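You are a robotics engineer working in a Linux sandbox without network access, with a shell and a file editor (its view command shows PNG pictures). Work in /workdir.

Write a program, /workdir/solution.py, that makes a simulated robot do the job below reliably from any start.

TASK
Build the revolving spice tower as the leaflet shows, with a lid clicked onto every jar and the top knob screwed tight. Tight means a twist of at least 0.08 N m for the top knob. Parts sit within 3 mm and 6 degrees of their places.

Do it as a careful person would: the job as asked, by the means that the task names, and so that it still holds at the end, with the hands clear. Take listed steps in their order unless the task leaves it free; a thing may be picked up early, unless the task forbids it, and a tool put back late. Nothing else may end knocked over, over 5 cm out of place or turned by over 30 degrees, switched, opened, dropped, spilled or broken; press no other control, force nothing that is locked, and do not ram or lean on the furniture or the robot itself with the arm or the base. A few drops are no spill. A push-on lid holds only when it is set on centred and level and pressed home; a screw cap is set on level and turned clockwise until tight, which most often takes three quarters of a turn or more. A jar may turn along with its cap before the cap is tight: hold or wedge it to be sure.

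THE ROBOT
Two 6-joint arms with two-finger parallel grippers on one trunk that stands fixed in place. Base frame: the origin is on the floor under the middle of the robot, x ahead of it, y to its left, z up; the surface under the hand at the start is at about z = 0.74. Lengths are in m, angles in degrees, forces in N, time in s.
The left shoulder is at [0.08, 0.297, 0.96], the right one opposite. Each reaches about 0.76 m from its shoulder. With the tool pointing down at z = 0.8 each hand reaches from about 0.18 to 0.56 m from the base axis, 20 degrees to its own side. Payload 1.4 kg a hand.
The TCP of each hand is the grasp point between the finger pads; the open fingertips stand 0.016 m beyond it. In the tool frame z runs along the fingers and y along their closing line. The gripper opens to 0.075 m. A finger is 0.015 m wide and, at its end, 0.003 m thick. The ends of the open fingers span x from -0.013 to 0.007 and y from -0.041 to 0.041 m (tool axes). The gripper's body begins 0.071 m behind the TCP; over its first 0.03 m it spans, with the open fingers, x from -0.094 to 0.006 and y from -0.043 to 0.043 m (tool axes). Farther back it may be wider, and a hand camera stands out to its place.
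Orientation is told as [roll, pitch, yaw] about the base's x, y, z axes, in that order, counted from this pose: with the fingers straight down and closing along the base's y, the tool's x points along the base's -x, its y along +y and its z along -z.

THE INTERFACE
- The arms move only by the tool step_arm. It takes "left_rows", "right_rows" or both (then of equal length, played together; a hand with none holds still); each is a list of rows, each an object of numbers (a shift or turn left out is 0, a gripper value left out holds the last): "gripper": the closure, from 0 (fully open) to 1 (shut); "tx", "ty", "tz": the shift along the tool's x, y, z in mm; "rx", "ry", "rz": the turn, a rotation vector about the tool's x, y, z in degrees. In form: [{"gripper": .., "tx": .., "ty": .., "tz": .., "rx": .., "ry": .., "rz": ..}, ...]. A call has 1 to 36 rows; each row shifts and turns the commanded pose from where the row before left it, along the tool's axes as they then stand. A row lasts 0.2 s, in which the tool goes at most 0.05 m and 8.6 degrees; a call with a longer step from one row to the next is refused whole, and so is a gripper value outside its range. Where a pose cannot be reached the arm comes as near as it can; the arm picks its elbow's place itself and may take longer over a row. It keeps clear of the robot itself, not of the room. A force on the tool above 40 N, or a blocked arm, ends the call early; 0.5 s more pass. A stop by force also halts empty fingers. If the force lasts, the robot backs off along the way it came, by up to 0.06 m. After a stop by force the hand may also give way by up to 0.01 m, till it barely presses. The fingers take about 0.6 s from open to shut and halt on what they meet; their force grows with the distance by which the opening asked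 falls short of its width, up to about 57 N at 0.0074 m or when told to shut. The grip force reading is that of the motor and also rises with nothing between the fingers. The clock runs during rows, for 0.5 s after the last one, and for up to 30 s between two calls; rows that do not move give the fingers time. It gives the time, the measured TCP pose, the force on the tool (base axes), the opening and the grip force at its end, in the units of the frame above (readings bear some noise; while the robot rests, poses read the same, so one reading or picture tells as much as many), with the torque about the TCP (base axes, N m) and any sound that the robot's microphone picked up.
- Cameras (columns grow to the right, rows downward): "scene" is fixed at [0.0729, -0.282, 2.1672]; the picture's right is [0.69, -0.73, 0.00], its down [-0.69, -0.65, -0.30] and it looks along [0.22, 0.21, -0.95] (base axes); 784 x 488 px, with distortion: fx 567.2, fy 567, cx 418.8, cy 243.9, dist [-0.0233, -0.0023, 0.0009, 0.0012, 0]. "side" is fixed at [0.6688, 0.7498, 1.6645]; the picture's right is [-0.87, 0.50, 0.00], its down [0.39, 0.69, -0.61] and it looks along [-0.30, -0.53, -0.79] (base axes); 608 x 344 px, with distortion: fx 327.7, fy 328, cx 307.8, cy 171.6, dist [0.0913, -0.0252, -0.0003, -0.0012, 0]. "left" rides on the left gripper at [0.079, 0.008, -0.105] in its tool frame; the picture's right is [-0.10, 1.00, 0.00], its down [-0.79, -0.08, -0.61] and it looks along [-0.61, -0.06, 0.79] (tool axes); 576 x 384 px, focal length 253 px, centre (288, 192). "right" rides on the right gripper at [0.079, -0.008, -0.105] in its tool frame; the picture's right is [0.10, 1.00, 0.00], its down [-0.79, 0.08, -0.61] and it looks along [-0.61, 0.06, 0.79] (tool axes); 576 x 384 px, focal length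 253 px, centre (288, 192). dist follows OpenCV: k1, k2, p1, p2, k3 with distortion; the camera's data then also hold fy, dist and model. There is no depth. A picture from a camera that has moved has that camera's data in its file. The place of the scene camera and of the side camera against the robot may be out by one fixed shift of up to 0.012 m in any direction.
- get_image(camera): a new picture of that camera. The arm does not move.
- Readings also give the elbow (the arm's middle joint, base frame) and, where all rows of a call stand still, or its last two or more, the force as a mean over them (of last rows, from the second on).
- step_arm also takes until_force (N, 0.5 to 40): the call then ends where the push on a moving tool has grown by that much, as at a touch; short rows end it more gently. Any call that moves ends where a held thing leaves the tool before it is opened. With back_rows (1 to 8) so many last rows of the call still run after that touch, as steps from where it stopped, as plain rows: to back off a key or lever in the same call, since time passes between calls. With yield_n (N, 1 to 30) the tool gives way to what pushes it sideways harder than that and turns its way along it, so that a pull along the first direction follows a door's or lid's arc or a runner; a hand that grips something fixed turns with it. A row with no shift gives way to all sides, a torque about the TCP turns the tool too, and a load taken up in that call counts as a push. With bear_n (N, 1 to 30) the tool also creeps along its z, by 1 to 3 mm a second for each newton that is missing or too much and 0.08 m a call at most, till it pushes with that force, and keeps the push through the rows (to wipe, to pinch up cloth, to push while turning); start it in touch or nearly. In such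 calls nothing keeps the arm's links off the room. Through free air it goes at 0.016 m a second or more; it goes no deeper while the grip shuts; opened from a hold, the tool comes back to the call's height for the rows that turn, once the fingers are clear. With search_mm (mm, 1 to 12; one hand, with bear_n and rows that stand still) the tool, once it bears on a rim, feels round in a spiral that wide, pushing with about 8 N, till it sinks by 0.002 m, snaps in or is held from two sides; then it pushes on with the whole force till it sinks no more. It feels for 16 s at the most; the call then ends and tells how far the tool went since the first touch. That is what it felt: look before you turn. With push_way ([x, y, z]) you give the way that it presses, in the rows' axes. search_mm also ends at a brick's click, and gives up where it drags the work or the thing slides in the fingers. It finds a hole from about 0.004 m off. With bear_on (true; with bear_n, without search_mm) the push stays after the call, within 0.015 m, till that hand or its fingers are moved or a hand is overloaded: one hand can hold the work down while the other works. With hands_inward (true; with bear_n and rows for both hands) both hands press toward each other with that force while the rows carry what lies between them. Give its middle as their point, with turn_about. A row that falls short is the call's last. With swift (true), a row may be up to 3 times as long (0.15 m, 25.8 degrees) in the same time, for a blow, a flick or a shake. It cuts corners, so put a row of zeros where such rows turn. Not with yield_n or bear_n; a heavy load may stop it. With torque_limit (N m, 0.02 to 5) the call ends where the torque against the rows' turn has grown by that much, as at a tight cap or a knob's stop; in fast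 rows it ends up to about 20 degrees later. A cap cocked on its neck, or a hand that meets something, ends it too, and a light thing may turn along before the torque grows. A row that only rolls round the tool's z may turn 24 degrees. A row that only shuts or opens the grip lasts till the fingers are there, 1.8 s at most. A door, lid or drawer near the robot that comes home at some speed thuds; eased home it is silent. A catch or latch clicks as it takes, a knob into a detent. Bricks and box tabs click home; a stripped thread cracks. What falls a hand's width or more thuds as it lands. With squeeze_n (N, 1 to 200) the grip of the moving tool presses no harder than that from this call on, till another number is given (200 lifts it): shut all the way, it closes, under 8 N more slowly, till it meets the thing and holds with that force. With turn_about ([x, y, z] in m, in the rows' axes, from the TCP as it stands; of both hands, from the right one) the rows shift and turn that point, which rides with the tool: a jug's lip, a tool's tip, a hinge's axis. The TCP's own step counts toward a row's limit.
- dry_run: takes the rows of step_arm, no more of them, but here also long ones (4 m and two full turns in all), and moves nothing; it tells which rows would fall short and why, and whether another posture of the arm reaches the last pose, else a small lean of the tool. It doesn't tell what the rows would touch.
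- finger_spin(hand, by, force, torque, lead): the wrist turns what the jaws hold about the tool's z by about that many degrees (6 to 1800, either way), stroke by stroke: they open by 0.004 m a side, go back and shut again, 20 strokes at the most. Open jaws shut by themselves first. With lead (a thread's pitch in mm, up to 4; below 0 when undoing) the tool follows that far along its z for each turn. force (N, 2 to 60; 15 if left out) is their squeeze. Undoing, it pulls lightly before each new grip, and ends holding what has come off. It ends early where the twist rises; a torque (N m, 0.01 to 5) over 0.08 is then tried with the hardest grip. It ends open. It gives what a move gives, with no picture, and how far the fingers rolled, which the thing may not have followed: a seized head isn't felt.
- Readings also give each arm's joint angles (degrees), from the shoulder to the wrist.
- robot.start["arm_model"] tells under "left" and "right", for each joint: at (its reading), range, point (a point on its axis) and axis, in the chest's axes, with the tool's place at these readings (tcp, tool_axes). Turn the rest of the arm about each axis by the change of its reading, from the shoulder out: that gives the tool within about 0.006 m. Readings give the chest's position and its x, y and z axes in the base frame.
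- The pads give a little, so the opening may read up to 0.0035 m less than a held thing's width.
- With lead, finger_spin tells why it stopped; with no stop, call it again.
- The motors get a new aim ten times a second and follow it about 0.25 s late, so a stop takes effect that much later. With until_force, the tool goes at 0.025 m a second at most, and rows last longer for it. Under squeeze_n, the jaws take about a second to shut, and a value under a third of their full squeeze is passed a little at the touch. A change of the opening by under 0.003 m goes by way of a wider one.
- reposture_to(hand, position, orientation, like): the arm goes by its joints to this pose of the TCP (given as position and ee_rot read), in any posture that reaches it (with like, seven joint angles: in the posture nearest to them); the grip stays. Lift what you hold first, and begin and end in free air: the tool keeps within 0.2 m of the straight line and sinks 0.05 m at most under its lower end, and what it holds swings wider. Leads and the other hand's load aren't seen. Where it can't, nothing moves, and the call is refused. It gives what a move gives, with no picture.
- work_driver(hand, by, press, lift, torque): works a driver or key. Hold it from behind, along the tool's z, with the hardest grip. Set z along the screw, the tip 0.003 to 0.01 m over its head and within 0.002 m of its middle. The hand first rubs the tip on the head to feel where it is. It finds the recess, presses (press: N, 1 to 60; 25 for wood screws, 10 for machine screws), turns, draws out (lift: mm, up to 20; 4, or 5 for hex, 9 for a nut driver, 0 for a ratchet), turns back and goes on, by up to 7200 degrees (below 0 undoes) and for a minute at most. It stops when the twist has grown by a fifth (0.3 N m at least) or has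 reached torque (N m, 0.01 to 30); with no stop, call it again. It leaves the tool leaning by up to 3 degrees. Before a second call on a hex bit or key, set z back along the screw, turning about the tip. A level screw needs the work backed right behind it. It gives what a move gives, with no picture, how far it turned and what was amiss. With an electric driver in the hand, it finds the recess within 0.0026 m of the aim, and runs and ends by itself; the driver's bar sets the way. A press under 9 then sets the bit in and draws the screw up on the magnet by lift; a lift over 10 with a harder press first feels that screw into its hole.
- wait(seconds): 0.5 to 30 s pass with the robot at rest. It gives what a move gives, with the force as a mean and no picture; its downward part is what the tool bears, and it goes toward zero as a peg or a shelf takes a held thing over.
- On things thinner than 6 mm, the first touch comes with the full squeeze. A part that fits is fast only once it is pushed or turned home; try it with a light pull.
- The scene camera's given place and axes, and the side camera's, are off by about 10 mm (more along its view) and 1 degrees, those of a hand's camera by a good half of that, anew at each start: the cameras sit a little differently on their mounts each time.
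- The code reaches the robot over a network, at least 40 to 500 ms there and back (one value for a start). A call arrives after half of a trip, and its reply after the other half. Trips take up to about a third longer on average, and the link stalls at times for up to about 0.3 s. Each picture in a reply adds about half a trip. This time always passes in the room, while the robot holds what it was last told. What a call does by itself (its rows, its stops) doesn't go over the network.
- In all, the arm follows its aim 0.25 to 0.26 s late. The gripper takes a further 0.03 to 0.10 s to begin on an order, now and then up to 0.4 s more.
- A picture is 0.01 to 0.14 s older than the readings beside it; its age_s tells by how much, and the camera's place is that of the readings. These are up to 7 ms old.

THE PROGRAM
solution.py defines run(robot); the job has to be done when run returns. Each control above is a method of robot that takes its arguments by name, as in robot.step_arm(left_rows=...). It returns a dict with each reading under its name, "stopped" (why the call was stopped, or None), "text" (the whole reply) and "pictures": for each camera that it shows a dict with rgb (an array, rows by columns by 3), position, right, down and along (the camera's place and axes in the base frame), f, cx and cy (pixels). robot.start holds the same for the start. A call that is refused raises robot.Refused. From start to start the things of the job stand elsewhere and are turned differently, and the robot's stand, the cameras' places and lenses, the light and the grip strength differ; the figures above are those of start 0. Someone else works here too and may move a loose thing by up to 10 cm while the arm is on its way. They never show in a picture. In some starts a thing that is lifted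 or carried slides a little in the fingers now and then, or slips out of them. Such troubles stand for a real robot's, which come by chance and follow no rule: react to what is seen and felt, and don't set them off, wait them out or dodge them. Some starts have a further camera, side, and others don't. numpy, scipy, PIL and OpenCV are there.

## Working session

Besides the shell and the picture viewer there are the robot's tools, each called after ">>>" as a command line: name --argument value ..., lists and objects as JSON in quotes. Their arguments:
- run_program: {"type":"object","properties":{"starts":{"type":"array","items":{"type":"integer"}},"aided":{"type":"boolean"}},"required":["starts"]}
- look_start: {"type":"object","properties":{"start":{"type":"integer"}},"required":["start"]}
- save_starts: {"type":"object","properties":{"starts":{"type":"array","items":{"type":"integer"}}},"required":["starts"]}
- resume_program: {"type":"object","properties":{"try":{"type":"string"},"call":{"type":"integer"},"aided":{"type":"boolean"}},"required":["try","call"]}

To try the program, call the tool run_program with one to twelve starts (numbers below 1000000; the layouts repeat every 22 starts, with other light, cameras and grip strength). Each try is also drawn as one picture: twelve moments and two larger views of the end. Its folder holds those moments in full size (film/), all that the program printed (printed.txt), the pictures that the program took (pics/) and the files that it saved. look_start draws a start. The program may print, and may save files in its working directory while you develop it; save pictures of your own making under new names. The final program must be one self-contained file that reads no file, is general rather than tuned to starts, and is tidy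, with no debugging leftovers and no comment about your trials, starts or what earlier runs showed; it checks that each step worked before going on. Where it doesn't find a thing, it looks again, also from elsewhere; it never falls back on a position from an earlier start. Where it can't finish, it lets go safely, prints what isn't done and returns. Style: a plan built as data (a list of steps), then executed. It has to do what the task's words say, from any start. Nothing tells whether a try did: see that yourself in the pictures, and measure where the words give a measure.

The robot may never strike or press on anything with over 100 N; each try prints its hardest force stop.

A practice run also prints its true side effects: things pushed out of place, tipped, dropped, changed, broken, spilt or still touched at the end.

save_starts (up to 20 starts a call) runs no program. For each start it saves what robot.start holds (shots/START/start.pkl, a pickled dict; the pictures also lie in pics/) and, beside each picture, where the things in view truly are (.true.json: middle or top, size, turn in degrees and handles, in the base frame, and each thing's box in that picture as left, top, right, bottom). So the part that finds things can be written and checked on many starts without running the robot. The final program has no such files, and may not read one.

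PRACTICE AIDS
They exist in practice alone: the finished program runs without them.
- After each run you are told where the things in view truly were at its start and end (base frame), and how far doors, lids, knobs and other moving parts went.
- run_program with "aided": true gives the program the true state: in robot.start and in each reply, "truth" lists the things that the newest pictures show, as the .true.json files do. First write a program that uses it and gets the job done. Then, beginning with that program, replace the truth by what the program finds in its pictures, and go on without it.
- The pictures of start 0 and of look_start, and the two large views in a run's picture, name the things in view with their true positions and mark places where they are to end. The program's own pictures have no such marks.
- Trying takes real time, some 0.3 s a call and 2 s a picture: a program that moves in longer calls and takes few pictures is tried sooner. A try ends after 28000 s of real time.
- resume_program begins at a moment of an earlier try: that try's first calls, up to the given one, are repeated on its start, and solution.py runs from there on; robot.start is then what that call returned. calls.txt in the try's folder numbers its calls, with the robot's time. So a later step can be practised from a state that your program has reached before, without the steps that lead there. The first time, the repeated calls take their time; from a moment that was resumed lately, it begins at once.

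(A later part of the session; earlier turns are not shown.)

```bash
cd /workdir && cat src/space.py src/grasps.py src/arm.py
```

```text
# ---------------------------------------------------------------- keeping clear

JOINT_MARGIN = math.radians(3)
CHEST_CORNER, SHOULDER_RADIUS, SHOULDER_TOP = np.array([0.171, 0.435, 0.863]), 0.068, 1.025


def finger_balls():
    """Balls (x, y, z, radius) that fill a finger whose inner face is at y = 0."""
    balls = []
    for z in (14.5, 11, 7, 3, -2, -7, -13, -20, -28, -37, -47, -58):
        radius = np.interp(z, (-52, -16, -8, 14), (25, 10, 7, 3)) / 2
        back = np.interp(z, (-70, 12, 16), (-88, -9, -5))
        xs = np.linspace(back + radius, 6 - radius, int((6 - back) / max(1.3 * radius, 4)) + 1)
        balls += [(x, radius, z, radius) for x in xs]
    return np.array(balls) * MM


FINGER_BALLS = finger_balls()
PALM_BALLS = MM * np.vstack([grid(np.linspace(-87, -1, 10), np.linspace(-36, 36, 9), [-71], [7]),
                             grid([-74, -44, -14], [-25, 0, 25], [-92], [20]), grid([-44], [0], [-125, -166], [42])])
CAMERA_BALLS = MM * np.vstack([grid([89], [-4, 8, 20], [-121], [11.5]), grid([70], [0, 16], [-107], [17]),
                               np.linspace((50, 6, -107, 18), (0, 0, -110, 12), 4)])


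def part_balls(shape):
    """Points on a part's outside, as balls without size."""
    rings = [(x, y, outer, z) for x, y, outer, _, bottom, top in shape.tubes
             for z in np.linspace(bottom, top, 2 + int((top - bottom) / 0.015))]
    return np.array([(x + r * math.cos(a), y + r * math.sin(a), z, 0) for x, y, r, z in rings
                     for a in np.linspace(0, 2 * np.pi, 8 + int(r / 0.003), endpoint=False)])


def moved_balls(T, balls):
    return np.hstack([apply(T, balls[:, :3]), balls[:, 3:]])


def hand_balls(hand, gap):
    finger = FINGER_BALLS + (0, gap / 2, 0, 0)
    return np.vstack([finger, finger * (1, -1, 1, 1), PALM_BALLS, CAMERA_BALLS * (1, SIDE[hand], 1, 1)])


def laden_balls(arm):
    """The balls of a hand as it is, with what it holds."""
    balls = hand_balls(arm.hand, arm.gap)
    return np.vstack([balls, moved_balls(arm.hold, part_balls(arm.held.shape))]) if arm.held else balls


def room_from_chest(hand, q, balls):
    """How far the hand is from where the robot itself would halt it."""
    x, y, z = apply(chain(hand, q)[0], balls[:, :3]).T
    box = np.array([x, np.abs(y), z]) - CHEST_CORNER[:, None]
    column = np.array([np.hypot(x - 0.065, np.abs(y) - 0.3) - SHOULDER_RADIUS, z - SHOULDER_TOP])
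    return min((np.linalg.norm(np.maximum(beyond, 0), axis=0) - balls[:, 3]).min() for beyond in (box, column))


def distance_to(part, points):
    local = apply(inverse(part.T), points)[:, None]
    x, y, outer, inner, bottom, top = part.shape.tubes.T
    radial = np.hypot(local[..., 0] - x, local[..., 1] - y)
    aside = np.maximum(radial - outer, np.where(inner > 0, inner, -1) - radial)
    above = np.maximum(local[..., 2] - top, bottom - local[..., 2])
    return (np.hypot(np.maximum(aside, 0), np.maximum(above, 0)) + np.minimum(np.maximum(aside, above), 0)).min(1)


class Space:
    """The room that the table, the leaflet and these parts leave to an arm."""

    def __init__(self, site, parts):
        self.site, self.parts = site, list(parts)
        self.middles = np.array([part.middle for part in self.parts]).reshape(-1, 3)
        self.sizes = np.array([math.hypot(part.shape.radius, part.shape.height / 2) for part in self.parts])

    def headroom(self, balls):
        """The least distance from the balls to the table and the mat."""
        points = balls[:, :3]
        surfaces = (self.site.behind_front(points), TABLE_Z), (self.site.mat.depth(points), MAT_Z)
        distances = [np.where(inside > 0, points[:, 2] - level, np.hypot(inside, np.maximum(points[:, 2] - level, 0)))
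                     for inside, level in surfaces]
        return (np.minimum(*distances) - balls[:, 3]).min()

    def room(self, balls, enough=0.04):
        """The least distance from the balls to the leaflet and the parts."""
        points, radii = balls[:, :3], balls[:, 3]
        x, y, z = apply(inverse(self.site.leaflet), points).T
        back, height = LEAFLET_PROFILE[1]
        off_face = (z * back - x * height) / math.hypot(back, height)
        distances = [np.max([off_face, -x, np.abs(y) - LEAFLET_HALF, z - height], 0)]
        low, high = (points - radii[:, None]).min(0), (points + radii[:, None]).max(0)
        near = np.linalg.norm(self.middles - self.middles.clip(low, high), axis=1) < self.sizes + enough
        distances += [distance_to(self.parts[k], points) for k in np.nonzero(near)[0]]
        return min(enough, (np.min(distances, 0) - radii).min())

    def body(self, arm, q, balls):
        """The balls of the hand, the forearm and the wrist's jutting motor, where they are at these joint angles."""
        values = arm.calibration.values
        _, joints, axes = chain(arm.hand, q + values[:6])
        forearm = np.c_[np.linspace(joints[2], joints[3], 6), [0.042] * 6]
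        motor = np.c_[joints[4] + np.outer((0.04, 0.07), axes[4] * SIDE[arm.hand]), [0.046] * 2]
        return np.vstack([moved_balls(arm.calibration.tool(q), balls),
                          moved_balls(arm.calibration.seat(*values), np.vstack([forearm, motor]))])

    def clearance(self, arm, q, balls):
        body = self.body(arm, q, balls)
        return min(self.room(body), self.headroom(body), room_from_chest(arm.hand, q, balls) + 0.005)

    def route(self, arm, goal, balls, margin=0.025):
        """Joint angles through which the arm gets to the goal without touching anything."""
        ends = [arm.q, goal]
        nodes = ends + [q for end in ends for q in retreats(arm.hand, end) if self.clearance(arm, q, balls) > margin]
        room = [min(margin, self.clearance(arm, q, balls) - 0.003) for q in ends] + [margin] * len(nodes)
        lengths = np.array([[np.linalg.norm((a - b) * (5, 4, 4, 2.5, 2, 1)) + 0.5 for a in nodes] for b in nodes])
        clear = set()
        while True:
            previous = dijkstra(lengths, indices=0, return_predecessors=True)[1]
            if previous[1] < 0:
                raise Trouble(f"there is no free way for the {arm.hand} arm")
            way = [1]
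            while way[0]:
                way.insert(0, previous[way[0]])
            for i, j in (leg for leg in zip(way, way[1:]) if leg not in clear):
                shares = np.linspace(0, 1, 3 + int(lengths[i, j] / 0.2))[1:-1]
                needed = np.minimum(margin, np.minimum(room[i] + 0.02 * shares * lengths[i, j],
                                                       room[j] + 0.02 * (1 - shares) * lengths[i, j]))
                if any(self.clearance(arm, nodes[i] + share * (nodes[j] - nodes[i]), balls) < need
                       for share, need in zip(shares, needed)):
                    lengths[i, j] = lengths[j, i] = 0
                    break
                clear.add((i, j))
            else:
                return [nodes[k] for k in way[1:]]


def retreats(hand, q):
    """Joint angles with the tool raised, or drawn toward the shoulder, from where it is at q."""
    T = chain(hand, q)[0]
    inward = unit((shoulder(hand) - T[:3, 3]) * (1, 1, 0))
    poses = [shifted(T, UP * up + inward * back)
             for up in (0.02, 0.05, 0.1, 0.16, 0.24) for back in (-0.05, 0, 0.06, 0.14)]
    raised = [q - np.radians([turn, lift, 0, 0, 0, 0])
              for lift, turn in ((12, 0), (25, 0), (25, 20), (25, -20), (45, 0))]
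    return [q for q in [*(joint_angles(hand, T) for T in poses), *raised] if spare(q).min() > JOINT_MARGIN]

# ---------------------------------------------------------------- choosing grasps

FINGER_END = MM * np.array([(6, 0, 16), (-5, 0, 16), (-9, 0, 12)])
FINGERTIPS = np.vstack([FINGER_END + (0, side, 0) for side in (-0.003, 0.003)])
HAND_CORNERS = MM * np.vstack([(89, 0, -121, 11), grid([-94, 6], [-43, 43], [-64], [0])])
SPIN_ANGLES = np.radians(np.arange(-180, 180, 7.5))
SPINS = np.array([pose(rot_z(angle)) for angle in SPIN_ANGLES])

# Where the pads may go on each part: how far off its axis, the height of the fingers' lowest point (below zero:
# counted from the top, with the part upside down) and the width, all in mm, and what speaks against it.
GRIPS = {
    LARGE_CAROUSEL: [(46, 5.5, 51.4, 0), (0, 17, 24, 1)],
    SMALL_CAROUSEL: [(0, 34, 24, 0), (0, 45, 24, 0.5)],
    LARGE_JAR: [(0, 22, 44, 0), (0, 33, 44, 0.5), (0, 39, 44, 2), (0, 47.5, 40, 3), (0, -22, 44, 0)],
    SMALL_JAR: [(0, 18, 36, 0), (0, 26, 36, 0.5), (0, 31, 36, 2), (0, 38.5, 32, 3), (0, -16, 36, 0)],
    LARGE_LID: [(0, 2.2, 46, 0), (4, 2.2, 46, 3), (0, -2.2, 46, 0)],
    SMALL_LID: [(0, 2.2, 38, 0), (4, 2.2, 38, 3), (0, -2.2, 38, 0)],
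    SPACER: [(0, 20, 22, 0), (0, 30, 22, 0), (0, 36, 22, 0.3), (0, 42, 22, 1.5), (2, 20, 22, 2)],
    KNOB: [(0, 11, 32, 0), (0, 16, 32, 1), (0, -2.2, 32, 0)],
}


# A way to hold a part: T is the tool's pose in the part's frame.
Grasp = collections.namedtuple("Grasp", "T width cost", defaults=[0.0, 0.0])


def headed(T):
    """A tool pose in a part's frame, spun about the part's axis till the fingers head along x."""
    return pose(level_axes(T).T) @ T


@functools.cache
def grasps(shape):
    found, part = [], Part(shape, np.eye(4))
    for (off, lowest, width, cost), lean in itertools.product(GRIPS[shape], np.radians(np.arange(-88, 89, 4))):
        R = tool_pose((0, 0, 0), 0, lean)[:3, :3]
        T = pose(R, (-off * MM - (R @ PAD)[0], 0, abs(lowest) * MM - (FINGER_END @ R[2]).min()))
        if lowest < 0:
            T = shape.flip @ T
        balls = moved_balls(T, hand_balls("left", (width + 10) * MM))
        if (distance_to(part, balls[:, :3]) - balls[:, 3]).min() > 0.001:
            found.append(Grasp(headed(T), width * MM, cost + abs(lean) / 2))
    return found


def touches(points=FINGERTIPS):
    """The ways to set the lowest of these points of the tool on a spot, as grasps of nothing."""
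    angles = np.radians(grid([*range(0, 60, 5), *range(60, 73, 2)], range(-90, 91, 15)))
    turns = [rot_y(math.pi - lean) @ rot_z(roll) for lean, roll in angles]
    return [Grasp(pose(R, -R @ points[points @ R[2] < (points @ R[2]).min() + 0.0003].mean(0))) for R in turns]


def hooks(shape, points):
    """The ways to lay the tool across the rim of a part's top so that its end dips behind, where x points."""
    dips = [(heading, shape.radius * rot_z(heading / 2)[:, 0] + rot_z(heading) @ (0.008, 0, -0.003))
            for heading in np.radians(np.arange(-75, 76, 15))]
    return [Grasp(pose(rot_z(heading), dip) @ tip.T, cost=heading ** 2)
            for tip in touches(points) if tip.T[0, 2] > 0.6 for heading, dip in dips]


def strain(arm, poses):
    """How awkward tool poses are: a swung or rolled wrist, a straight elbow, joints near their ends, mishaps."""
    values = arm.calibration.values
    q = joint_angles(arm.hand, inverse(arm.calibration.seat(*values)) @ poses)
    left = np.minimum(spare(q), spare(q - values[:6]))
    cost = ((q[..., 4] - math.pi / 2) ** 2 + 0.3 * q[..., 5] ** 2 + ramp(q[..., 2], 1.3, 0.4) ** 2
            + 2 * (ramp(left, 0.35, 0) ** 2).sum(-1))
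    for T in arm.mishaps:
        cost = cost + 2 * np.exp(-(((poses - T)[..., :3, :] / (0.3, 0.3, 0.3, 0.04)) ** 2).sum((-1, -2)))
    lowest = poses[..., 2, 3] + (poses[..., 2, :3] @ HAND_CORNERS[:, :3].T - HAND_CORNERS[:, 3]).min(-1)
    return np.where((left.min(-1) > JOINT_MARGIN) & (lowest > TABLE_Z), cost, np.inf)


class Reach:
    """How an arm gets to a part's place: the tool's poses, from T there to the one above, and the opening."""

    def __init__(self, stop, grasp, spin, gap):
        self.arm, self.grasp, self.gap = stop.arm, grasp, gap
        self.place = stop.place @ spin
        self.poses = stop.tool_poses(spin, grasp.T)
        self.T, self.above = self.poses[0], self.poses[-1]


class Stop:
    """A pose in which a part is taken up or put down, and how easily an arm gets there.

    costs has a row for each grasp and a column for each spin of it about the part's axis. way lists the
    part's poses from there on out, each as a shift and a change in the part's own frame.
    """

    def __init__(self, arm, space, place, options, way, extra=0.0):
        self.arm, self.space, self.place, self.grasps, self.way, self.gaps = arm, space, place, options, way, {}
        poses = self.tool_poses(SPINS, np.array([grasp.T for grasp in options])[:, None])
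        askew, gripping = np.abs(poses[0, ..., 2, 1]), options[0].width > 0
        self.raking = arm.held and not gripping
        self.costs = strain(arm, poses).max(0) + 12 * askew ** 2 + extra
        self.costs[(askew > 0.5) & gripping] = np.inf

    def tool_poses(self, spin, grasp):
        return np.array([shifted(self.place, shift) @ spin @ change @ grasp for shift, change in self.way])

    def room(self, poses, gap):
        balls, room = laden_balls(self.arm) if self.raking else hand_balls(self.arm.hand, gap), 0.012
        for start, end in zip(poses, poses[1:]):
            twist = difference(end, start)
            for share in np.linspace(0, 1, 2 + int(np.linalg.norm(twist[:3]) / 0.025)):
                q = self.arm.calibration.joints(nudged(start, share * twist))
                if q is None or self.space.headroom(body := self.space.body(self.arm, q, balls)) < 0.0005:
                    return 0
                room = min(self.space.room(body, room), 0.0012 + room_from_chest(self.arm.hand, q, balls) / 3)
                if room < 0.0018:
                    return 0
        return room

    def confirm(self, row):
        """Checks a grasp's easiest spins for room till one stays the easiest; tells if nothing changed."""
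        before, grasp, costs = len(self.gaps), self.grasps[row], self.costs[row]
        while np.isfinite(costs.min()) and (row, column := costs.argmin()) not in self.gaps:
            poses, choices = self.tool_poses(SPINS[column], grasp.T), [(np.inf, 0)]
            for play, cost in ((0.01, 0.4), (0.018, 0)):
                gap = min(grasp.width + play, FULL_GAP)
                if not (room := self.room(poses, gap)):
                    break
                choices.append((cost + 2 * ramp(room, 0.012, 0) ** 2, gap))
            cost, self.gaps[row, column] = min(choices)
            costs[column] += cost
        return len(self.gaps) == before

    def reach(self, row=0):
        self.confirm(row)
        column = self.costs[row].argmin()
        if np.isinf(self.costs[row, column]):
            return None
        return Reach(self, self.grasps[row], SPINS[column], self.gaps[row, column])


def straight_up(shape):
    return [(0, np.eye(4)), (UP * (0.03 + shape.height / 2), np.eye(4))]


def easiest(stops):
    """The reach that costs least at any of these stops, or None."""
    while stops:
        stop = min(stops, key=lambda stop: stop.costs.min())
        if stop.confirm(row := stop.costs.min(1).argmin()):
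            return stop.reach(row)
    return None


def cheapest_carries(stops):
    """The cost and the (take, put) reaches that bring a part from the first place to the last, or None.

    stops has a row for each place and a column for each arm; the part may rest at the places between.
    """
    options = stops[0][0].grasps
    fees = np.tile([1.2 + grasp.cost / 2 for grasp in options], len(stops[0]))
    while True:
        links = np.array([np.concatenate([stop.costs.min(1) for stop in row]) for row in stops]) + fees
        graph = np.zeros((sum(links.shape),) * 2)
        graph[:len(stops), len(stops):] = np.where(np.isinf(links), 0, links)
        costs, onward = dijkstra(graph, directed=False, indices=len(stops) - 1, return_predecessors=True)
        if np.isinf(costs[0]):
            return None
        visits, place = [], 0
        while (hold := onward[place]) >= 0:
            arm, row = divmod(hold - len(stops), len(options))
            visits += [(stops[place][arm], row), (stops[place := onward[hold]][arm], row)]
        if all([stop.confirm(row) for stop, row in visits]):
            reaches = [stop.reach(row) for stop, row in visits]
            return costs[0], list(zip(reaches[::2], reaches[1::2]))


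def viewpoint(arm, space, target, turn=0.0, height=0.23):
    """Joint angles from which the hand's camera looks down at a place as steeply as it can, or None."""
    balls = hand_balls(arm.hand, FULL_GAP)
    for lean in np.radians(np.arange(-5, 61, 5)):
        for share in (1, 0.5, 0):
            T = tool_pose((0, 0, target[2] + height), bearing(arm.hand, target) + share * turn, lean)
            camera = T @ arm.calibration.mount
            ray = camera[:3, :3] @ (0, -0.4, 1)
            T = shifted(T, target - camera[:3, 3] - ray * (target[2] - camera[2, 3]) / ray[2])
            q = arm.calibration.joints(T, 2 * JOINT_MARGIN)
            if q is not None and q[2] > math.radians(42) and space.clearance(arm, q, balls) > 0.025:
                return q
    return None

# ---------------------------------------------------------------- moving an arm

FRICTION = np.radians([0.24, 0.32, 0.32, 0.31, 0.37, 0.28])
FRICTION_BY_LOAD = np.radians([0, 0.048, 0.035, 0.03, 0.03, 0])


class Trouble(Exception):
    """A step did not go as it should."""


class Link:
    """The robot, its latest readings, and what it has heard since the list was last emptied."""

    def __init__(self, robot):
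        self.robot, self.reply, self.sounds = robot, robot.start, []

    def ask(self, control, **arguments):
        try:
            reply = getattr(self.robot, control)(**arguments)
        except self.robot.Refused as refusal:
            raise Trouble(f"the robot refused a move: {refusal}") from None
        if reply.get("heard"):
            self.sounds.append(str(reply["heard"]))
        return reply

    def call(self, control, **arguments):
        self.reply = self.ask(control, **arguments)
        return self.reply

    def picture(self, camera):
        return self.ask("get_image", camera=camera)["pictures"][camera]

    @property
    def clicked(self):
        return any(word in sound for word in ("snap", "click") for sound in self.sounds)


class Lag:
    """How far an arm's joints rest short of their aim, learnt from its moves by a Kalman filter.

    The values are a factor on each joint's friction, a steady offset for each joint, and the load in N.
    """

    DRIFT = np.r_[[0.01] * 6, [0.0005] * 6, 0]

    def __init__(self, hand):
        self.hand = hand
        self.values = np.r_[np.ones(6), np.zeros(7)]
        self.cover = np.diag(np.r_[[0.2] * 6, [0.002] * 6, 0] ** 2)

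    def terms(self, q, way):
        friction = FRICTION + FRICTION_BY_LOAD * np.abs(gravity(self.hand, q))
        return np.c_[np.diag(way * friction), np.eye(6), jacobian(self.hand, q)[2] / STIFFNESS]

    def at(self, q, way):
        return self.terms(q, way) @ self.values

    def carry(self, weight):
        self.cover[-1, :] = self.cover[:, -1] = 0
        self.values[-1], self.cover[-1, -1] = weight, (0.5 * weight) ** 2

    def learn(self, q, way, lag, telling):
        self.cover += np.diag(self.DRIFT ** 2)
        for terms, seen in zip(self.terms(q, way)[telling], lag[telling]):
            miss = seen - terms @ self.values
            gain = self.cover @ terms / (terms @ self.cover @ terms + 0.002 ** 2 + miss ** 2 / 4)
            self.values += gain * miss
            self.cover -= np.outer(gain, terms @ self.cover)


class Arm:
    """An arm, steered by the angles that its motors aim at; the aim leads each joint by its lag."""

    def __init__(self, link, hand):
        self.link, self.hand, self.gains = link, hand, 1
        self.command = read_pose(link.reply, hand)
        self.calibration = Calibration(hand, inverse(self.command) @ View(hand, link.reply["pictures"][hand]).T)
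        self.aim, self.way, self.lag = self.q, np.zeros(6), Lag(hand)
        self.held = self.hold = self.width = None
        self.mishaps = []

    @property
    def q(self):
        return read_joints(self.link.reply, self.hand)

    @property
    def gap(self):
        return self.link.reply[self.hand + "_finger_gap"]

    @property
    def holds(self):
        """Whether the opening fits the part that should be in the fingers."""
        return -0.0055 < self.gap - self.width < 0.004

    @property
    def empty(self):
        return self.gap < self.width / 2

    @property
    def moment(self):
        return self.link.reply[self.hand + "_moment"]

    @property
    def T(self):
        q = self.q
        return self.calibration.tool(q, STIFFNESS * (self.aim - q))

    def joints(self, T):
        q = self.calibration.joints(T, -0.02)
        if q is None:
            raise Trouble("a pose is out of reach")
        return q

    def synchronise(self, lift=0.0):
        """Makes the robot's aim a known one, at the start and after a stopped move."""
        aim = solve_joints(self.hand, shifted(chain(self.hand, self.q)[0], UP * lift), -0.1)
        self.aim, self.way = self.q if aim is None else aim, np.zeros(6)
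        T = chain(self.hand, self.aim)[0]
        turn = Rotation.from_matrix(T[:3, :3] @ rot_y(math.pi)).as_euler("xyz", degrees=True)
        try:
            self.link.call("reposture_to", hand=self.hand, position=T[:3, 3].tolist(), orientation=turn.tolist(),
                           like=np.insert(np.degrees(self.aim), 2, 0).tolist())
        except Trouble:
            self.aim = self.q
        self.command = chain(self.hand, self.aim)[0]

    def play(self, aims):
        """Runs through these aims, a row to each, or more where the step is too long for one."""
        rows = []
        for aim in aims:
            for between in np.linspace(self.aim, aim, 2 + int(row_share(self.hand, self.aim, aim) / 0.9))[1:]:
                step = inverse(self.command) @ chain(self.hand, between)[0]
                values = np.r_[step[:3, 3] / MM, np.degrees(rotvec(step[:3, :3]))].round(1)
                rows.append(dict(zip(("tx", "ty", "tz", "rx", "ry", "rz"), values.tolist())))
                self.command = self.command @ pose(rot(np.radians(values[3:])), values[:3] * MM)
            self.aim = aim
        for first in range(0, len(rows), 36):
            reply = self.link.call("step_arm", **{self.hand + "_rows": rows[first:first + 36]})
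            if reply["stopped"] or "out of reach" in reply["text"]:
                DEBUG("TEXT", [l for l in reply["text"].split("\n") if "out of reach" in l], np.degrees(self.q))
                self.mishaps.append(self.calibration.tool(self.aim))
                self.synchronise(0.003)
                raise Trouble(f"the {self.hand} arm was stopped: {reply['stopped'] or 'out of reach'}")

    def fingers(self, gap, squeeze=200):
        rows = [{"gripper": float(np.clip(1 - gap / FULL_GAP, 0, 1))}]
        if self.link.call("step_arm", squeeze_n=squeeze, **{self.hand + "_rows": rows})["stopped"]:
            self.synchronise()

    def follow(self, path, press=0.0, down=0.0):
        """Leads the joints along a path; press is added to their aims, and the tool bears down by so many N."""
        aims, turning = [], self.q
        for q in [*path, path[-1]]:
            moving = np.abs(q - turning) > 0.001
            self.way = np.where(moving, np.sign(q - turning), self.way)
            turning = np.where(moving, q, turning)
            aims.append(q + self.lag.at(q, self.way) + press - down * jacobian(self.hand, q)[2] / STIFFNESS)
        self.play(aims)

    def fly(self, path):
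        """Follows a path through free air, and learns from where the joints come to rest."""
        before = self.q
        self.follow(path)
        q = self.q
        self.lag.learn(q, self.way, self.aim - q, (q - before) * self.way > 0.005)
        LAG(self, before)

    def travel(self, corners, pace=0.8):
        """Goes through these joint angles, easing in and out of each leg."""
        path = []
        for a, b in zip([self.q, *corners], corners):
            count = math.ceil(1.25 * row_share(self.hand, a, b, 6) / pace) + 1
            time = np.linspace(0, 1, count + 1)[1:]
            path += list(a + np.outer(0.55 * time + 0.45 * (1 - np.cos(np.pi * time)) / 2, b - a))
        self.fly(path)

    def line(self, start, end, step):
        """Joint angles along the straight way between two tool poses."""
        twist = difference(end, start)
        count = math.ceil(max(np.linalg.norm(twist[:3]), 0.08 * np.linalg.norm(twist[3:]), 1e-6) / step)
        return [self.joints(nudged(start, twist * k / count)) for k in range(1, count + 1)]

    def glide(self, T, step=0.008):
        self.fly(self.line(self.T, T, step))

    def descend(self, T, tolerance, point=PAD, tries=4):
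        """Comes down onto T, anew till this point of the tool is within tolerance (level, upward) of its place."""
        log = []
        for _ in range(tries):
            if apply(self.T, point)[2] < apply(T, point)[2] + 0.008:
                self.glide(shifted(T, UP * 0.014))
            self.glide(T, np.clip(np.linalg.norm(difference(T, self.T)[:3]) / 6, 0.003, 0.007))
            miss = apply(self.T, point) - apply(T, point)
            log.append((miss @ level_axes(T) * 1e3).round(1).tolist())
            if np.linalg.norm(miss[:2]) < tolerance[0] and abs(miss[2]) < tolerance[1]:
                break
        DEBUG("descend", log)
        if np.linalg.norm(miss) > 0.009:
            self.mishaps.append(T)
            self.bear()
            raise Trouble(f"something is in the way of the {self.hand} hand")

    def feel(self, start, end, step, sway=0.0):
        """Goes from start to end in touch with something, circling by sway so that nothing sticks."""
        twist = difference(end, start)
        count = math.ceil(np.linalg.norm(twist[:3]) / step + 1e-6)
        poses = [shifted(nudged(start, twist * k / count), sway * (k < count) * rot_z(k * math.pi / 3)[0])
                 for k in range(1, count + 1)]
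        self.follow([self.joints(T) for T in poses])

    def bear(self, press=0.0, rows=2):
        """Aims by press beyond where the joints are; with none, it takes the strain out of the arm."""
        self.way = np.zeros(6)
        self.play(np.linspace(self.aim, self.q + self.lag.at(self.q, self.way) + press, rows + 1)[1:])

    def press(self, point, forces):
        """Bears down on a point, ever harder, till something clicks."""
        way = unit(-UP + 0.25 * self.T[:3, 2] * (1, 1, 0))
        for force in forces:
            if self.link.clicked or np.linalg.norm(apply(self.T, PAD) - point) > 0.02:
                break
            self.bear(self.pushing(point, way * force), 3)
            DEBUG("press", force, (apply(self.T, PAD) - point) @ level_axes(self.T) * 1e3, self.link.sounds)
        self.bear()

    def rates(self, point):
        """How a point that rides with the tool shifts and turns with each joint."""
        q = self.q
        J = jacobian(self.hand, q + self.calibration.values[:6])
        J[:3] += np.cross(J[3:].T, point - self.T[:3, 3]).T
        return J

    def pushing(self, point, force):
        """The press with which the hand bears on a point with this force."""
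        return self.rates(point)[:3].T @ force / STIFFNESS

    def swinging(self, point, shift):
        """The turn of the soft wrist joints alone that moves a point by this shift, seen from above."""
        return np.r_[0, 0, 0, np.linalg.solve(self.rates(point)[:2, 3:5], shift[:2]), 0]

    def look(self):
        view = View(self.hand, self.link.picture(self.hand), self.gains)
        view.q = self.q
        view.drive = STIFFNESS * (self.aim - view.q)
        view.T = self.T @ self.calibration.mount
        return view


def level_axes(T):
    """Ahead, to the left and up, as the columns of a matrix, for a tool whose fingers close about level."""
    return rot_z(math.atan2(-T[0, 1], T[1, 1]))


def row_share(hand, a, b, pieces=1):
    """How many of the longest rows the way between two sets of joint angles takes."""
    poses = [chain(hand, q)[0] for q in np.linspace(a, b, pieces + 1)]
    twists = np.array([difference(after, before) for before, after in zip(poses, poses[1:])])
    shift, turn = pieces * np.linalg.norm(twists.reshape(-1, 2, 3), axis=2).max(0)
    return max(shift / 0.05, turn / math.radians(8.6), np.abs(b - a).max() / math.radians(9))
```

```bash
cd /workdir && cat src/handling.py src/bench.py
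```

```text
# ---------------------------------------------------------------- taking parts up and putting them down

WEIGHTS = {LARGE_CAROUSEL: 0.7, SMALL_CAROUSEL: 0.6, LARGE_JAR: 0.4, SMALL_JAR: 0.3}
FAR = 0.715


def pick(bench, part, reach):
    """Takes a part up, after a look that it is still there."""
    arm, expected = reach.arm, part.T
    bench.go(arm, arm.joints(reach.above))
    arm.fingers(reach.gap)
    bench.see_loose(arm, part)
    T = part.T @ inverse(expected) @ reach.T
    arm.descend(T, (0.003, 0.002))
    if LEAN(T) > 56: SNAP(bench.look(arm), [part], 'far')
    arm.hold = inverse(arm.T) @ part.T
    arm.hold[1, 3] = (inverse(T) @ part.T)[1, 3]
    arm.fingers(0)
    arm.held, arm.width = part, reach.grasp.width
    DEBUG("grip", arm.gap * 1e3, arm.width * 1e3)
    if not arm.holds:
        SNAP(bench.look(arm), [part], 'missed')
        arm.mishaps.append(T)
        arm.fingers(reach.gap)
        arm.glide(reach.above)
        lose(bench, arm)
        raise Trouble(f"the fingers missed the {part.shape.name}")
    arm.lag.carry(WEIGHTS.get(part.shape, 0.1))
    arm.glide(reach.above)
    bench.see_held(arm)


def lose(bench, arm):
    bench.forget(arm.held)
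    arm.held = None
    arm.lag.carry(0)


def let_go(reach):
    """Opens the fingers without a jerk and draws them off upward."""
    arm = reach.arm
    arm.held.T, arm.held = arm.T @ arm.hold, None
    arm.lag.carry(0)
    with contextlib.suppress(Trouble):
        arm.bear()
    arm.fingers(reach.gap)
    arm.glide(shifted(arm.T, np.minimum((reach.above - reach.T)[:3, 3], 0.058)), 0.01)


def present_grasp(arm):
    return [Grasp(headed(inverse(arm.hold)), arm.width)]


def put_down(bench, reach):
    """Rests the held part on the bench."""
    arm, part = reach.arm, reach.arm.held
    bench.go(arm, arm.joints(reach.above))
    bench.see_held(arm)
    T = reach.place @ present_grasp(arm)[0].T
    arm.descend(shifted(T, UP * 0.004), (0.005, 0.004))
    arm.feel(arm.T, shifted(T, -UP * 0.0015), 0.002)
    let_go(reach)
    shift = (part.middle - Part(part.shape, reach.place).middle) * (1, 1, 0)
    spin = upright(inverse(reach.place) @ part.T)[:3, :3]
    part.T = shifted(reach.place @ pose(spin), shift)
    bench.see_loose(arm, part)


def resting_poses(bench, part, lying):
    """Poses in which a part may wait on the bench: standing, upside down if it is so now and, if asked, on its side."""
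    spots, shape = bench.free_spots(part, 14), part.shape
    poses = [pose(None, spot) for spot in spots]
    if part.upside_down:
        poses += [T @ shape.flip for T in poses]
    if lying:
        turns = [rot_z(angle) @ rot_y(math.pi / 2) for angle in np.radians(np.arange(0, 360, 30))]
        poses += [pose(R, spot + UP * shape.radius - R[:, 2] * shape.height / 2) for spot in spots[:8] for R in turns]
    return poses


def put_aside(bench, arm):
    """Rests the held part wherever that is easiest."""
    part = arm.held
    for lying in (False, True):
        if reach := easiest([Stop(arm, bench.space(part), place, present_grasp(arm), straight_up(part.shape))
                             for place in resting_poses(bench, part, lying)]):
            return put_down(bench, reach)
    raise Trouble(f"there is no place to put the {part.shape.name} down")


def berth(tower, arm, part, way, options, may_turn):
    """The seat on the tower that is next for a part, as the carousel will stand by then, and the stop there."""
    seat, turn = tower.nearest_seat(part.shape, arm)
    foot = tower.foot.T @ pose(rot_z(turn * may_turn))
    space = Space(tower.bench.site, [other for other in tower.bench.loose() if other is not part]
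                  + [Part(other.shape, foot @ other.seat) for other in tower.built()])
    flat = np.array([[grasp.T[2, 2] > -0.58] for grasp in options])
    extra = 0 if part.shape in ROD_SEATS else 3 * SPIN_ANGLES ** 2 + 1.0 * bool(turn * may_turn) + 4 * flat
    return seat, Stop(arm, space, foot @ seat, options, way, extra)


def plan_carries(bench, part, T, goal, with_rests):
    space, up, options = bench.space(part), straight_up(part.shape), grasps(part.shape)
    by_pocket = np.array([abs(grasp.T[0, 3]) > 0.03 for grasp in options])
    off_pocket = np.where(np.outer(by_pocket, np.abs(np.sin(2 * SPIN_ANGLES)) > 0.01), np.inf, 0)
    overhang = np.array([[apply(grasp.T, PAD)[2] - part.shape.height / 2] for grasp in options]) * math.hypot(*T[:2, 2])
    places = resting_poses(bench, part, part.axis[2] < 0.7) if with_rests else []
    stops = [[Stop(arm, space, T, options, up, off_pocket + (overhang / 0.012) ** 2),
              *(Stop(arm, space, place, options, up, 1.0 - place[2, 2]) for place in places),
              goal(arm, part, options)] for arm in bench.arms.values()]
    return cheapest_carries(list(zip(*stops)))


def lay_ready(bench, shape, goal):
    """Moves a part of this shape about till one carry brings it to a goal; gives it, and the reach that takes it.

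    goal makes the last stop for an arm, a part and its grasps.
    """
    for _ in range(10):
        if (bench.traces and bench.missing()) or not bench.loose(shape):
            bench.search()
        if not bench.loose(shape):
            raise Trouble(f"a {shape.name} is not to be seen")
        for part in bench.loose(shape):
            bench.site.settle(part)
        for with_rests in (False, True):
            plans = [(*plan, part, T) for part in bench.loose(shape) for T in part.readings()
                     if (plan := plan_carries(bench, part, T, goal, with_rests))]
            if plans and min(plan[0] for plan in plans) < 7.5:
                break
        if not plans:
            draw_near(bench, bench.loose(shape)[0])
            continue
        cost, carries, part, part.T = min(plans, key=lambda plan: plan[0] + 0.5 * (plan[1][0][0].arm is not bench.out))
        DEBUG("plan", shape.name, part.place, part.axis, cost, [(a.arm.hand, LEAN(a.grasp.T), LEAN(a.T), LEAN(b.T)) for a, b in carries])
        take, put = carries[0]
        if len(carries) == 1:
            return part, take
        pick(bench, part, take)
        put_down(bench, put)
    raise Trouble(f"no {shape.name} can be brought into a hand")


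def fetch(tower, shape, way):
    """Gets a part into a hand that can build it in, and turns its seat toward that hand."""
    def goal(arm, part, options):
        return berth(tower, arm, part, way, options, True)[1]

    for _ in range(6):
        part, take = lay_ready(tower.bench, shape, goal)
        if not (turn := tower.nearest_seat(shape, take.arm)[1]):
            pick(tower.bench, part, take)
            return take.arm
        tower.revolve(turn)
    raise Trouble("the carousel does not turn")


def touch(bench, part, stops):
    """Brings the shut fingers down at the easiest of these stops on a part."""
    if (reach := easiest(stops)) is None:
        raise Trouble(f"the {part.shape.name} is out of reach")
    DEBUG("touch", part.shape.name, reach.arm.hand, np.degrees(reach.arm.joints(reach.T)).round(), (apply(reach.T, (0, 0, .016)) - part.top) @ rot_z(bearing(reach.arm.hand, part.place)) * 1e3, math.degrees(math.acos(-reach.T[2, 2])), (reach.poses[1] - reach.T)[:3, 3] * 1e3)
    bench.go(reach.arm, reach.arm.joints(reach.above))
    reach.arm.fingers(0)
    reach.arm.descend(shifted(reach.T, UP * 0.002), (0.003, 0.003))
    return reach


def shoves(bench, arm, part):
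    """The stops for strokes that bring a part before an arm's shoulder and nearer, without running into anything."""
    options = hooks(part.shape, apply(arm.hold, part_balls(arm.held.shape)[:, :3]) if arm.held else FINGERTIPS)
    space, mat, radius, still = bench.space(part, arm.held), bench.site.mat, part.shape.radius, np.eye(4)
    slant, free, stops = np.array([[hook.cost] for hook in options]), True, []

    def remoteness(places):
        return np.linalg.norm((places - shoulder(arm.hand)) * (1, 1.5, 0), axis=-1)

    for length in (0.01, 0.02, 0.035, 0.05, 0.065):
        stroke = pose(None, (-length, 0, 0))
        ends = part.middle + (SPINS @ stroke)[:, :3, 3]
        free &= np.array([space.room(np.array([[*end, radius]])) > 0 for end in ends])
        free &= (mat.depth(ends) < 0.002 - radius) | (mat.depth(part.middle) > -0.8 * radius)
        gain = (remoteness(part.middle) - remoteness(ends)) * free
        way = [(0, still), (0, stroke), (UP * 0.03, stroke), (UP * 0.03, still)]
        stops.append(Stop(arm, space, pose(None, part.top), options, way,
                          slant + np.where(gain > 0.002, -3 * np.log(gain.clip(MM)), np.inf)))
    return stops


def take_rake(bench, arm):
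    """Takes the spacer tube by its end, in line with the fingers, to reach farther with it."""
    def goal(taker, tube, options):
        unfit = [[taker is not arm or grasp.T[2, 2] > -0.97 or grasp.T[2, 3] < 0.055] for grasp in options]
        aloft = pose(None, shoulder(taker.hand) + (0.33, 0, -0.07))
        return Stop(taker, Space(bench.site, []), aloft, options, straight_up(tube.shape), np.where(unfit, np.inf, 0))

    pick(bench, *lay_ready(bench, SPACER, goal))


def draw_near(bench, part):
    """Shoves a part that lies too far off toward the robot, and looks where it has got to."""
    arm = bench.arms["left" if part.place[1] > 0 else "right"]
    if part.shape in JARS and bench.loose(SPACER) and not easiest(shoves(bench, arm, part)):
        take_rake(bench, arm)
    start, end, clear, _ = touch(bench, part, shoves(bench, arm, part)).poses
    arm.mishaps.append(start)
    bench.forget(part)
    TRUTH(bench, "lid", near=part.place)
    arm.follow([arm.joints(start)] * 3, down=2)
    SNAP(bench.look(arm), [part], "drag")
    arm.follow(arm.line(start, end, 0.003), down=2)
    SNAP(bench.look(arm), [part], "drag")
    arm.bear()
    arm.glide(clear)
    TRUTH(bench, "lid", near=part.place)
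    if arm.held:
        put_aside(bench, arm)
    bench.search()


def gather_lids(bench):
    """Draws far yellow lids near while the spacer tube is still free to rake them with."""
    shoulders = [apply(arm.calibration.seat(*arm.calibration.values), shoulder(hand))[:2]
                 for hand, arm in bench.arms.items()]
    for _ in range(4):
        far = [lid for lid in bench.loose(SMALL_LID) if np.linalg.norm(lid.place[:2] - shoulders, axis=1).min() > FAR]
        if far:
            draw_near(bench, far[0])

# ---------------------------------------------------------------- the bench and what lies on it

# Places to look at: ahead of the mat's middle, to the arm's own side, and the turn of the view in degrees.
SURVEY = ((-0.18, 0.46, 20), (0.02, 0.48, -20), (0.2, 0.38, 10), (0.12, 0.18, -20),
          (-0.02, 0.25, 25), (-0.19, 0.27, -20), (-0.19, 0.06, 15), (0.02, 0.0, 0))
TOWER_ROOM = Shape("room for the tower", "brown", 0, [(0, 0, 130, 0, 0, 180)])


def sight_axes(arm, ray, steepness=1.0):
    """Axes of which x and y cross a line of sight, y as the fingers close; a small steepness lays x flatter."""
    closing = arm.T[:3, 1]
    depth = unit(np.cross(np.cross(closing, ray) * (1, 1, steepness), closing))
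    return np.c_[np.cross(closing, depth), closing, depth]


class Bench:
    """The two arms, and what they know of the things before them."""

    def __init__(self, robot):
        self.link = Link(robot)
        self.arms = {hand: Arm(self.link, hand) for hand in SIDE}
        self.parts, self.traces = [], []
        self.site = self.overhead = self.out = None

    def space(self, *without):
        return Space(self.site, [part for part in self.parts if part not in without])

    def loose(self, shape=None):
        held = [arm.held for arm in self.arms.values()]
        return [part for part in self.parts if part.seat is None and part not in held and shape in (None, part.shape)]

    @property
    def holder(self):
        return next((arm for arm in self.arms.values() if arm.held), None)

    def lack(self, shape):
        return shape.count - sum(part.shape is shape for part in self.parts)

    def missing(self):
        return [shape for shape in SHAPES for _ in range(self.lack(shape))]

    def forget(self, part):
        """Gives a part up as lost, and notes where to look for it first."""
        DEBUG("FORGET", part.shape.name, part.place)
        self.parts.remove(part)
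        self.traces.append(part.place)

    @staticmethod
    def rest(arm):
        side = SIDE[arm.hand]
        return solve_joints(arm.hand, tool_pose((0.12, 0.56 * side, 1.0), math.radians(75) * side, math.radians(10)))

    def go(self, arm, q, space=None):
        """Takes an arm, with what it holds, to these joint angles; the other one makes way first."""
        if self.out not in (None, arm):
            self.park()
        self.out = arm
        arm.travel((space or self.space(arm.held)).route(arm, q, laden_balls(arm)))

    def park(self, space=None):
        if self.out:
            self.go(self.out, self.rest(self.out), space)
            self.out.synchronise()
            self.out = None

    def look(self, arm):
        view = arm.look()
        arm.calibration.cover_hand(view, arm.gap + 0.008 * bool(arm.held))
        if arm.held:
            arm.held.T = arm.T @ arm.hold
        return view

    def look_down(self):
        picture = self.link.picture("scene")
        view = View("scene", picture, wood_gains([np.float32(picture["rgb"])]))
        view.T = (self.overhead or view).T
        return view

    def tour(self, arm, space, sights):
        """The hand's views of these places, each given with the turn from which it is seen."""
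        views = []
        for place, turn in sights:
            if (q := viewpoint(arm, space, place, math.radians(turn) * SIDE[arm.hand])) is not None:
                self.go(arm, q, space)
                views.append(arm.look())
        return views

    @staticmethod
    def round_trip(arm, mat):
        return [(apply(mat.T, (ahead, aside * SIDE[arm.hand], 0)), turn) for ahead, aside, turn in SURVEY]

    def survey(self):
        """Looks the bench over from both hands, calibrates the arms on what they see and finds the parts."""
        for arm in self.arms.values():
            arm.follow(np.linspace(arm.q, self.rest(arm), 20)[1:])
            arm.synchronise(0.02)
        overhead = self.look_down()
        mat = find_mat(overhead)
        if mat is None:
            raise Trouble("the mat is not to be seen")
        space, views = Space(Site(overhead, mat), [Part(TOWER_ROOM, mat.T)]), [overhead]
        for arm in self.arms.values():
            own = self.tour(arm, space, self.round_trip(arm, mat))
            self.park(space)
            arm.gains = wood_gains([view.image for view in own])
            arm.calibration.fit_mount(own)
            for view in own:
                view.image *= arm.gains
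                view.T = arm.calibration.tool(view.q, view.drive) @ arm.calibration.mount
                arm.calibration.cover_hand(view, FULL_GAP)
            views += own
        survey = Survey(views, {hand: arm.calibration for hand, arm in self.arms.items()}, mat)
        survey.begin(overhead)
        self.site, self.overhead = Site(overhead, mat), overhead
        for view in views:
            self.site.cover_leaflet(view)
        self.parts = find_parts(self.site, views, self.missing())
        survey.polish({part: self.site.slack(part) for part in self.parts}, (4, 3, 2.5))
        DEBUG("survey", len(views), len(self.parts))

    def look_about(self):
        """The hands' views of where lost parts last were, or else of the whole bench, and one from overhead."""
        views, traces, self.traces = [], self.traces, []
        for arm in sorted(self.arms.values(), key=lambda arm: arm is not self.out):
            sights = [(np.r_[place[:2] + shift, MAT_Z], turn) for place in traces if place[1] * SIDE[arm.hand] > 0
                      for shift, turn in (((0.03, 0), 30), ((-0.07, 0), 0), ((0.03, 0), -30))]
            if sights or not traces:
                arm.fingers(FULL_GAP)
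                for view in self.tour(arm, self.space(), sights or self.round_trip(arm, self.site.mat)):
                    arm.calibration.cover_hand(view, FULL_GAP)
                    views.append(view)
        self.park()
        views.append(self.look_down())
        for arm in self.arms.values():
            balls = self.space().body(arm, arm.q, laden_balls(arm))
            views[-1].cover(np.vstack([balls[:, :3] + (balls[:, 3:] + 0.01) * way for way in level_shifts(1, 1)]))
        for view in views:
            self.site.cover_leaflet(view)
        return views

    def search(self, views=(), doubted=()):
        """Looks for the missing parts, and for more of the doubted shapes, in these views or else in new ones."""
        views = views or self.look_about()
        KEEP(self, views)
        for part in self.loose():
            near = [view for view in best_views(views, part.middle) if np.linalg.norm(view.eye - part.middle) < 0.45]
            if len(near) > 1 and match(part, near, self.parts, level_shifts(0.003, MM)).max() < FAINT:
                DEBUG("not confirmed", part.shape.name, part.place)
                self.parts.remove(part)
        found = find_parts(self.site, views, [*self.missing(), *doubted], self.parts)
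        self.parts += found
        DEBUG("search", len(views), [(p.shape.name, p.place.round(3).tolist(), p.axis.round(2).tolist()) for p in found], [s.name for s in self.missing()])

    def see_loose(self, arm, part):
        """Corrects a part's pose by a close view, or gives the part up where the view does not show it."""
        view, others = self.look(arm), self.space(part).parts
        DUMP(self, "loose", view, part=self.parts.index(part))
        axes, line = sight_axes(arm, part.middle - view.eye, 0.15), np.arange(-7, 8) * MM
        guesses, scores = [Part(part.shape.dulled(), T) for T in (part.T, *part.rivals)], []
        for guess in guesses:
            slide_to_match(guess, [view], others, grid(line, line, [0]) @ axes.T)
            if len(part.shape.pockets) or abs(guess.axis[2]) < 0.7:
                fit_pose(guess, [view], others, (0.001, 0.001, FIRM, FIRM, FIRM, 0.05))
            score = fit_pose(guess, [view], others, (0.002, 0.002, FIRM, FIRM, FIRM, FIRM),
                             frame=pose(axes, guess.place))
            scores.append(score + (upturned(guess, view) if guess.upside_down else 0))
        best = np.argmax(scores)
        DEBUG("hover", part.shape.name, scores[best], (difference(guesses[best].T, part.T)[:3] @ level_axes(arm.T) * 1e3).round(1), *["%.2f@%.2f" % (s, g.axis[2]) for s, g in zip(scores, guesses) if part.rivals])
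        if scores[0] < 0.55: SNAP(view, [guesses[best]], "hover")
        if scores[best] < FAINT:
            self.forget(part)
            raise Trouble(f"the {part.shape.name} is no longer where it was")
        part.T, part.rivals = guesses[best].T, []
        if best:
            raise Trouble(f"the {part.shape.name} lies otherwise than it seemed to")

    def see_held(self, arm):
        """Measures how the held part sits in the fingers; it may have slid or swung between them.

        Only a tall part's sides tell how far it is from the camera.
        """
        if arm.empty:
            raise Trouble(f"the {arm.held.shape.name} has left the fingers")
        view, part = self.look(arm), Part(arm.held.shape.dulled(shaded=True), arm.held.T)
        DUMP(self, "held", view)
        tall = part.shape.height > 0.04
        axes, pads, others = sight_axes(arm, part.middle - view.eye), apply(arm.T, PAD), self.space(arm.held).parts
        slides, guesses = grid(np.arange(-14, 14.1, 0.7), [0], np.arange(-12, 13, 2)) * MM, []
        doubt = np.abs(slides) @ (8, 0, 10 if tall else 40) + (np.abs(slides) > 0.0041) @ (0.1, 0, 0.15)
        for swing in np.radians(np.arange(-60, 61, 3)):
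            T = turned(part.T, pads, axes[:, 1] * swing)
            scores = match(Part(part.shape, T), [view], others, slides @ axes.T) - doubt
            guesses.append((scores.max() - 0.25 * bool(swing) - 0.12 * abs(swing), 0.02 if swing else 0.0015,
                            shifted(T, axes @ slides[scores.argmax()])))
        _, play, part.T = max(guesses, key=lambda guess: guess[0])
        slack = (0.001, 0.0005, 0.001 if tall else 0.0001, 0.003, play, 0.003)
        score = fit_pose(part, [view], others, slack, frame=pose(axes, pads))
        DEBUG("held", score, (d := difference(part.T, arm.held.T).reshape(2, 3) @ level_axes(arm.T) * [[1e3], [57.3]]).ravel().round(1)[[0, 2, 4]], ERR(self, part, arm))
        if np.abs(d).max() > 3 or score < .4: SNAP(view, [part], "slid")
        arm.held.T, arm.hold = part.T, inverse(arm.T) @ part.T
        return view

    def free_spots(self, part, count):
        """Level places, well apart, where there is most room to put a part down."""
        mat, space = self.site.mat, self.space(part)
        spots = apply(mat.T, grid(np.arange(-0.27, 0.13, 0.02), np.arange(-0.5, 0.51, 0.02), [0]))
        spots[:, 2] = self.site.ground(spots)
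        size = max(part.shape.radius, part.shape.height / 2)
        spots = spots[(np.abs(mat.depth(spots)) > size + 0.02) & (self.site.inside_table(spots) > size + 0.05)]
        room = np.min([np.linalg.norm((spots - middle)[:, :2], axis=1) - min(extent, 0.08)
                       for middle, extent in zip(space.middles, space.sizes)], 0) - size
        remoteness = np.hypot(spots[:, 0] - 0.4, spots[:, 1] / 2)
        liking = np.minimum(room, 0.07) + 0.01 * (spots[:, 2] == MAT_Z) - 0.03 * remoteness
        chosen = []
        for spot in spots[room > 0.012][np.argsort(-liking[room > 0.012])]:
            if len(chosen) < count and all(np.linalg.norm(spot - other) > 0.07 for other in chosen):
                chosen.append(spot)
        return chosen
```

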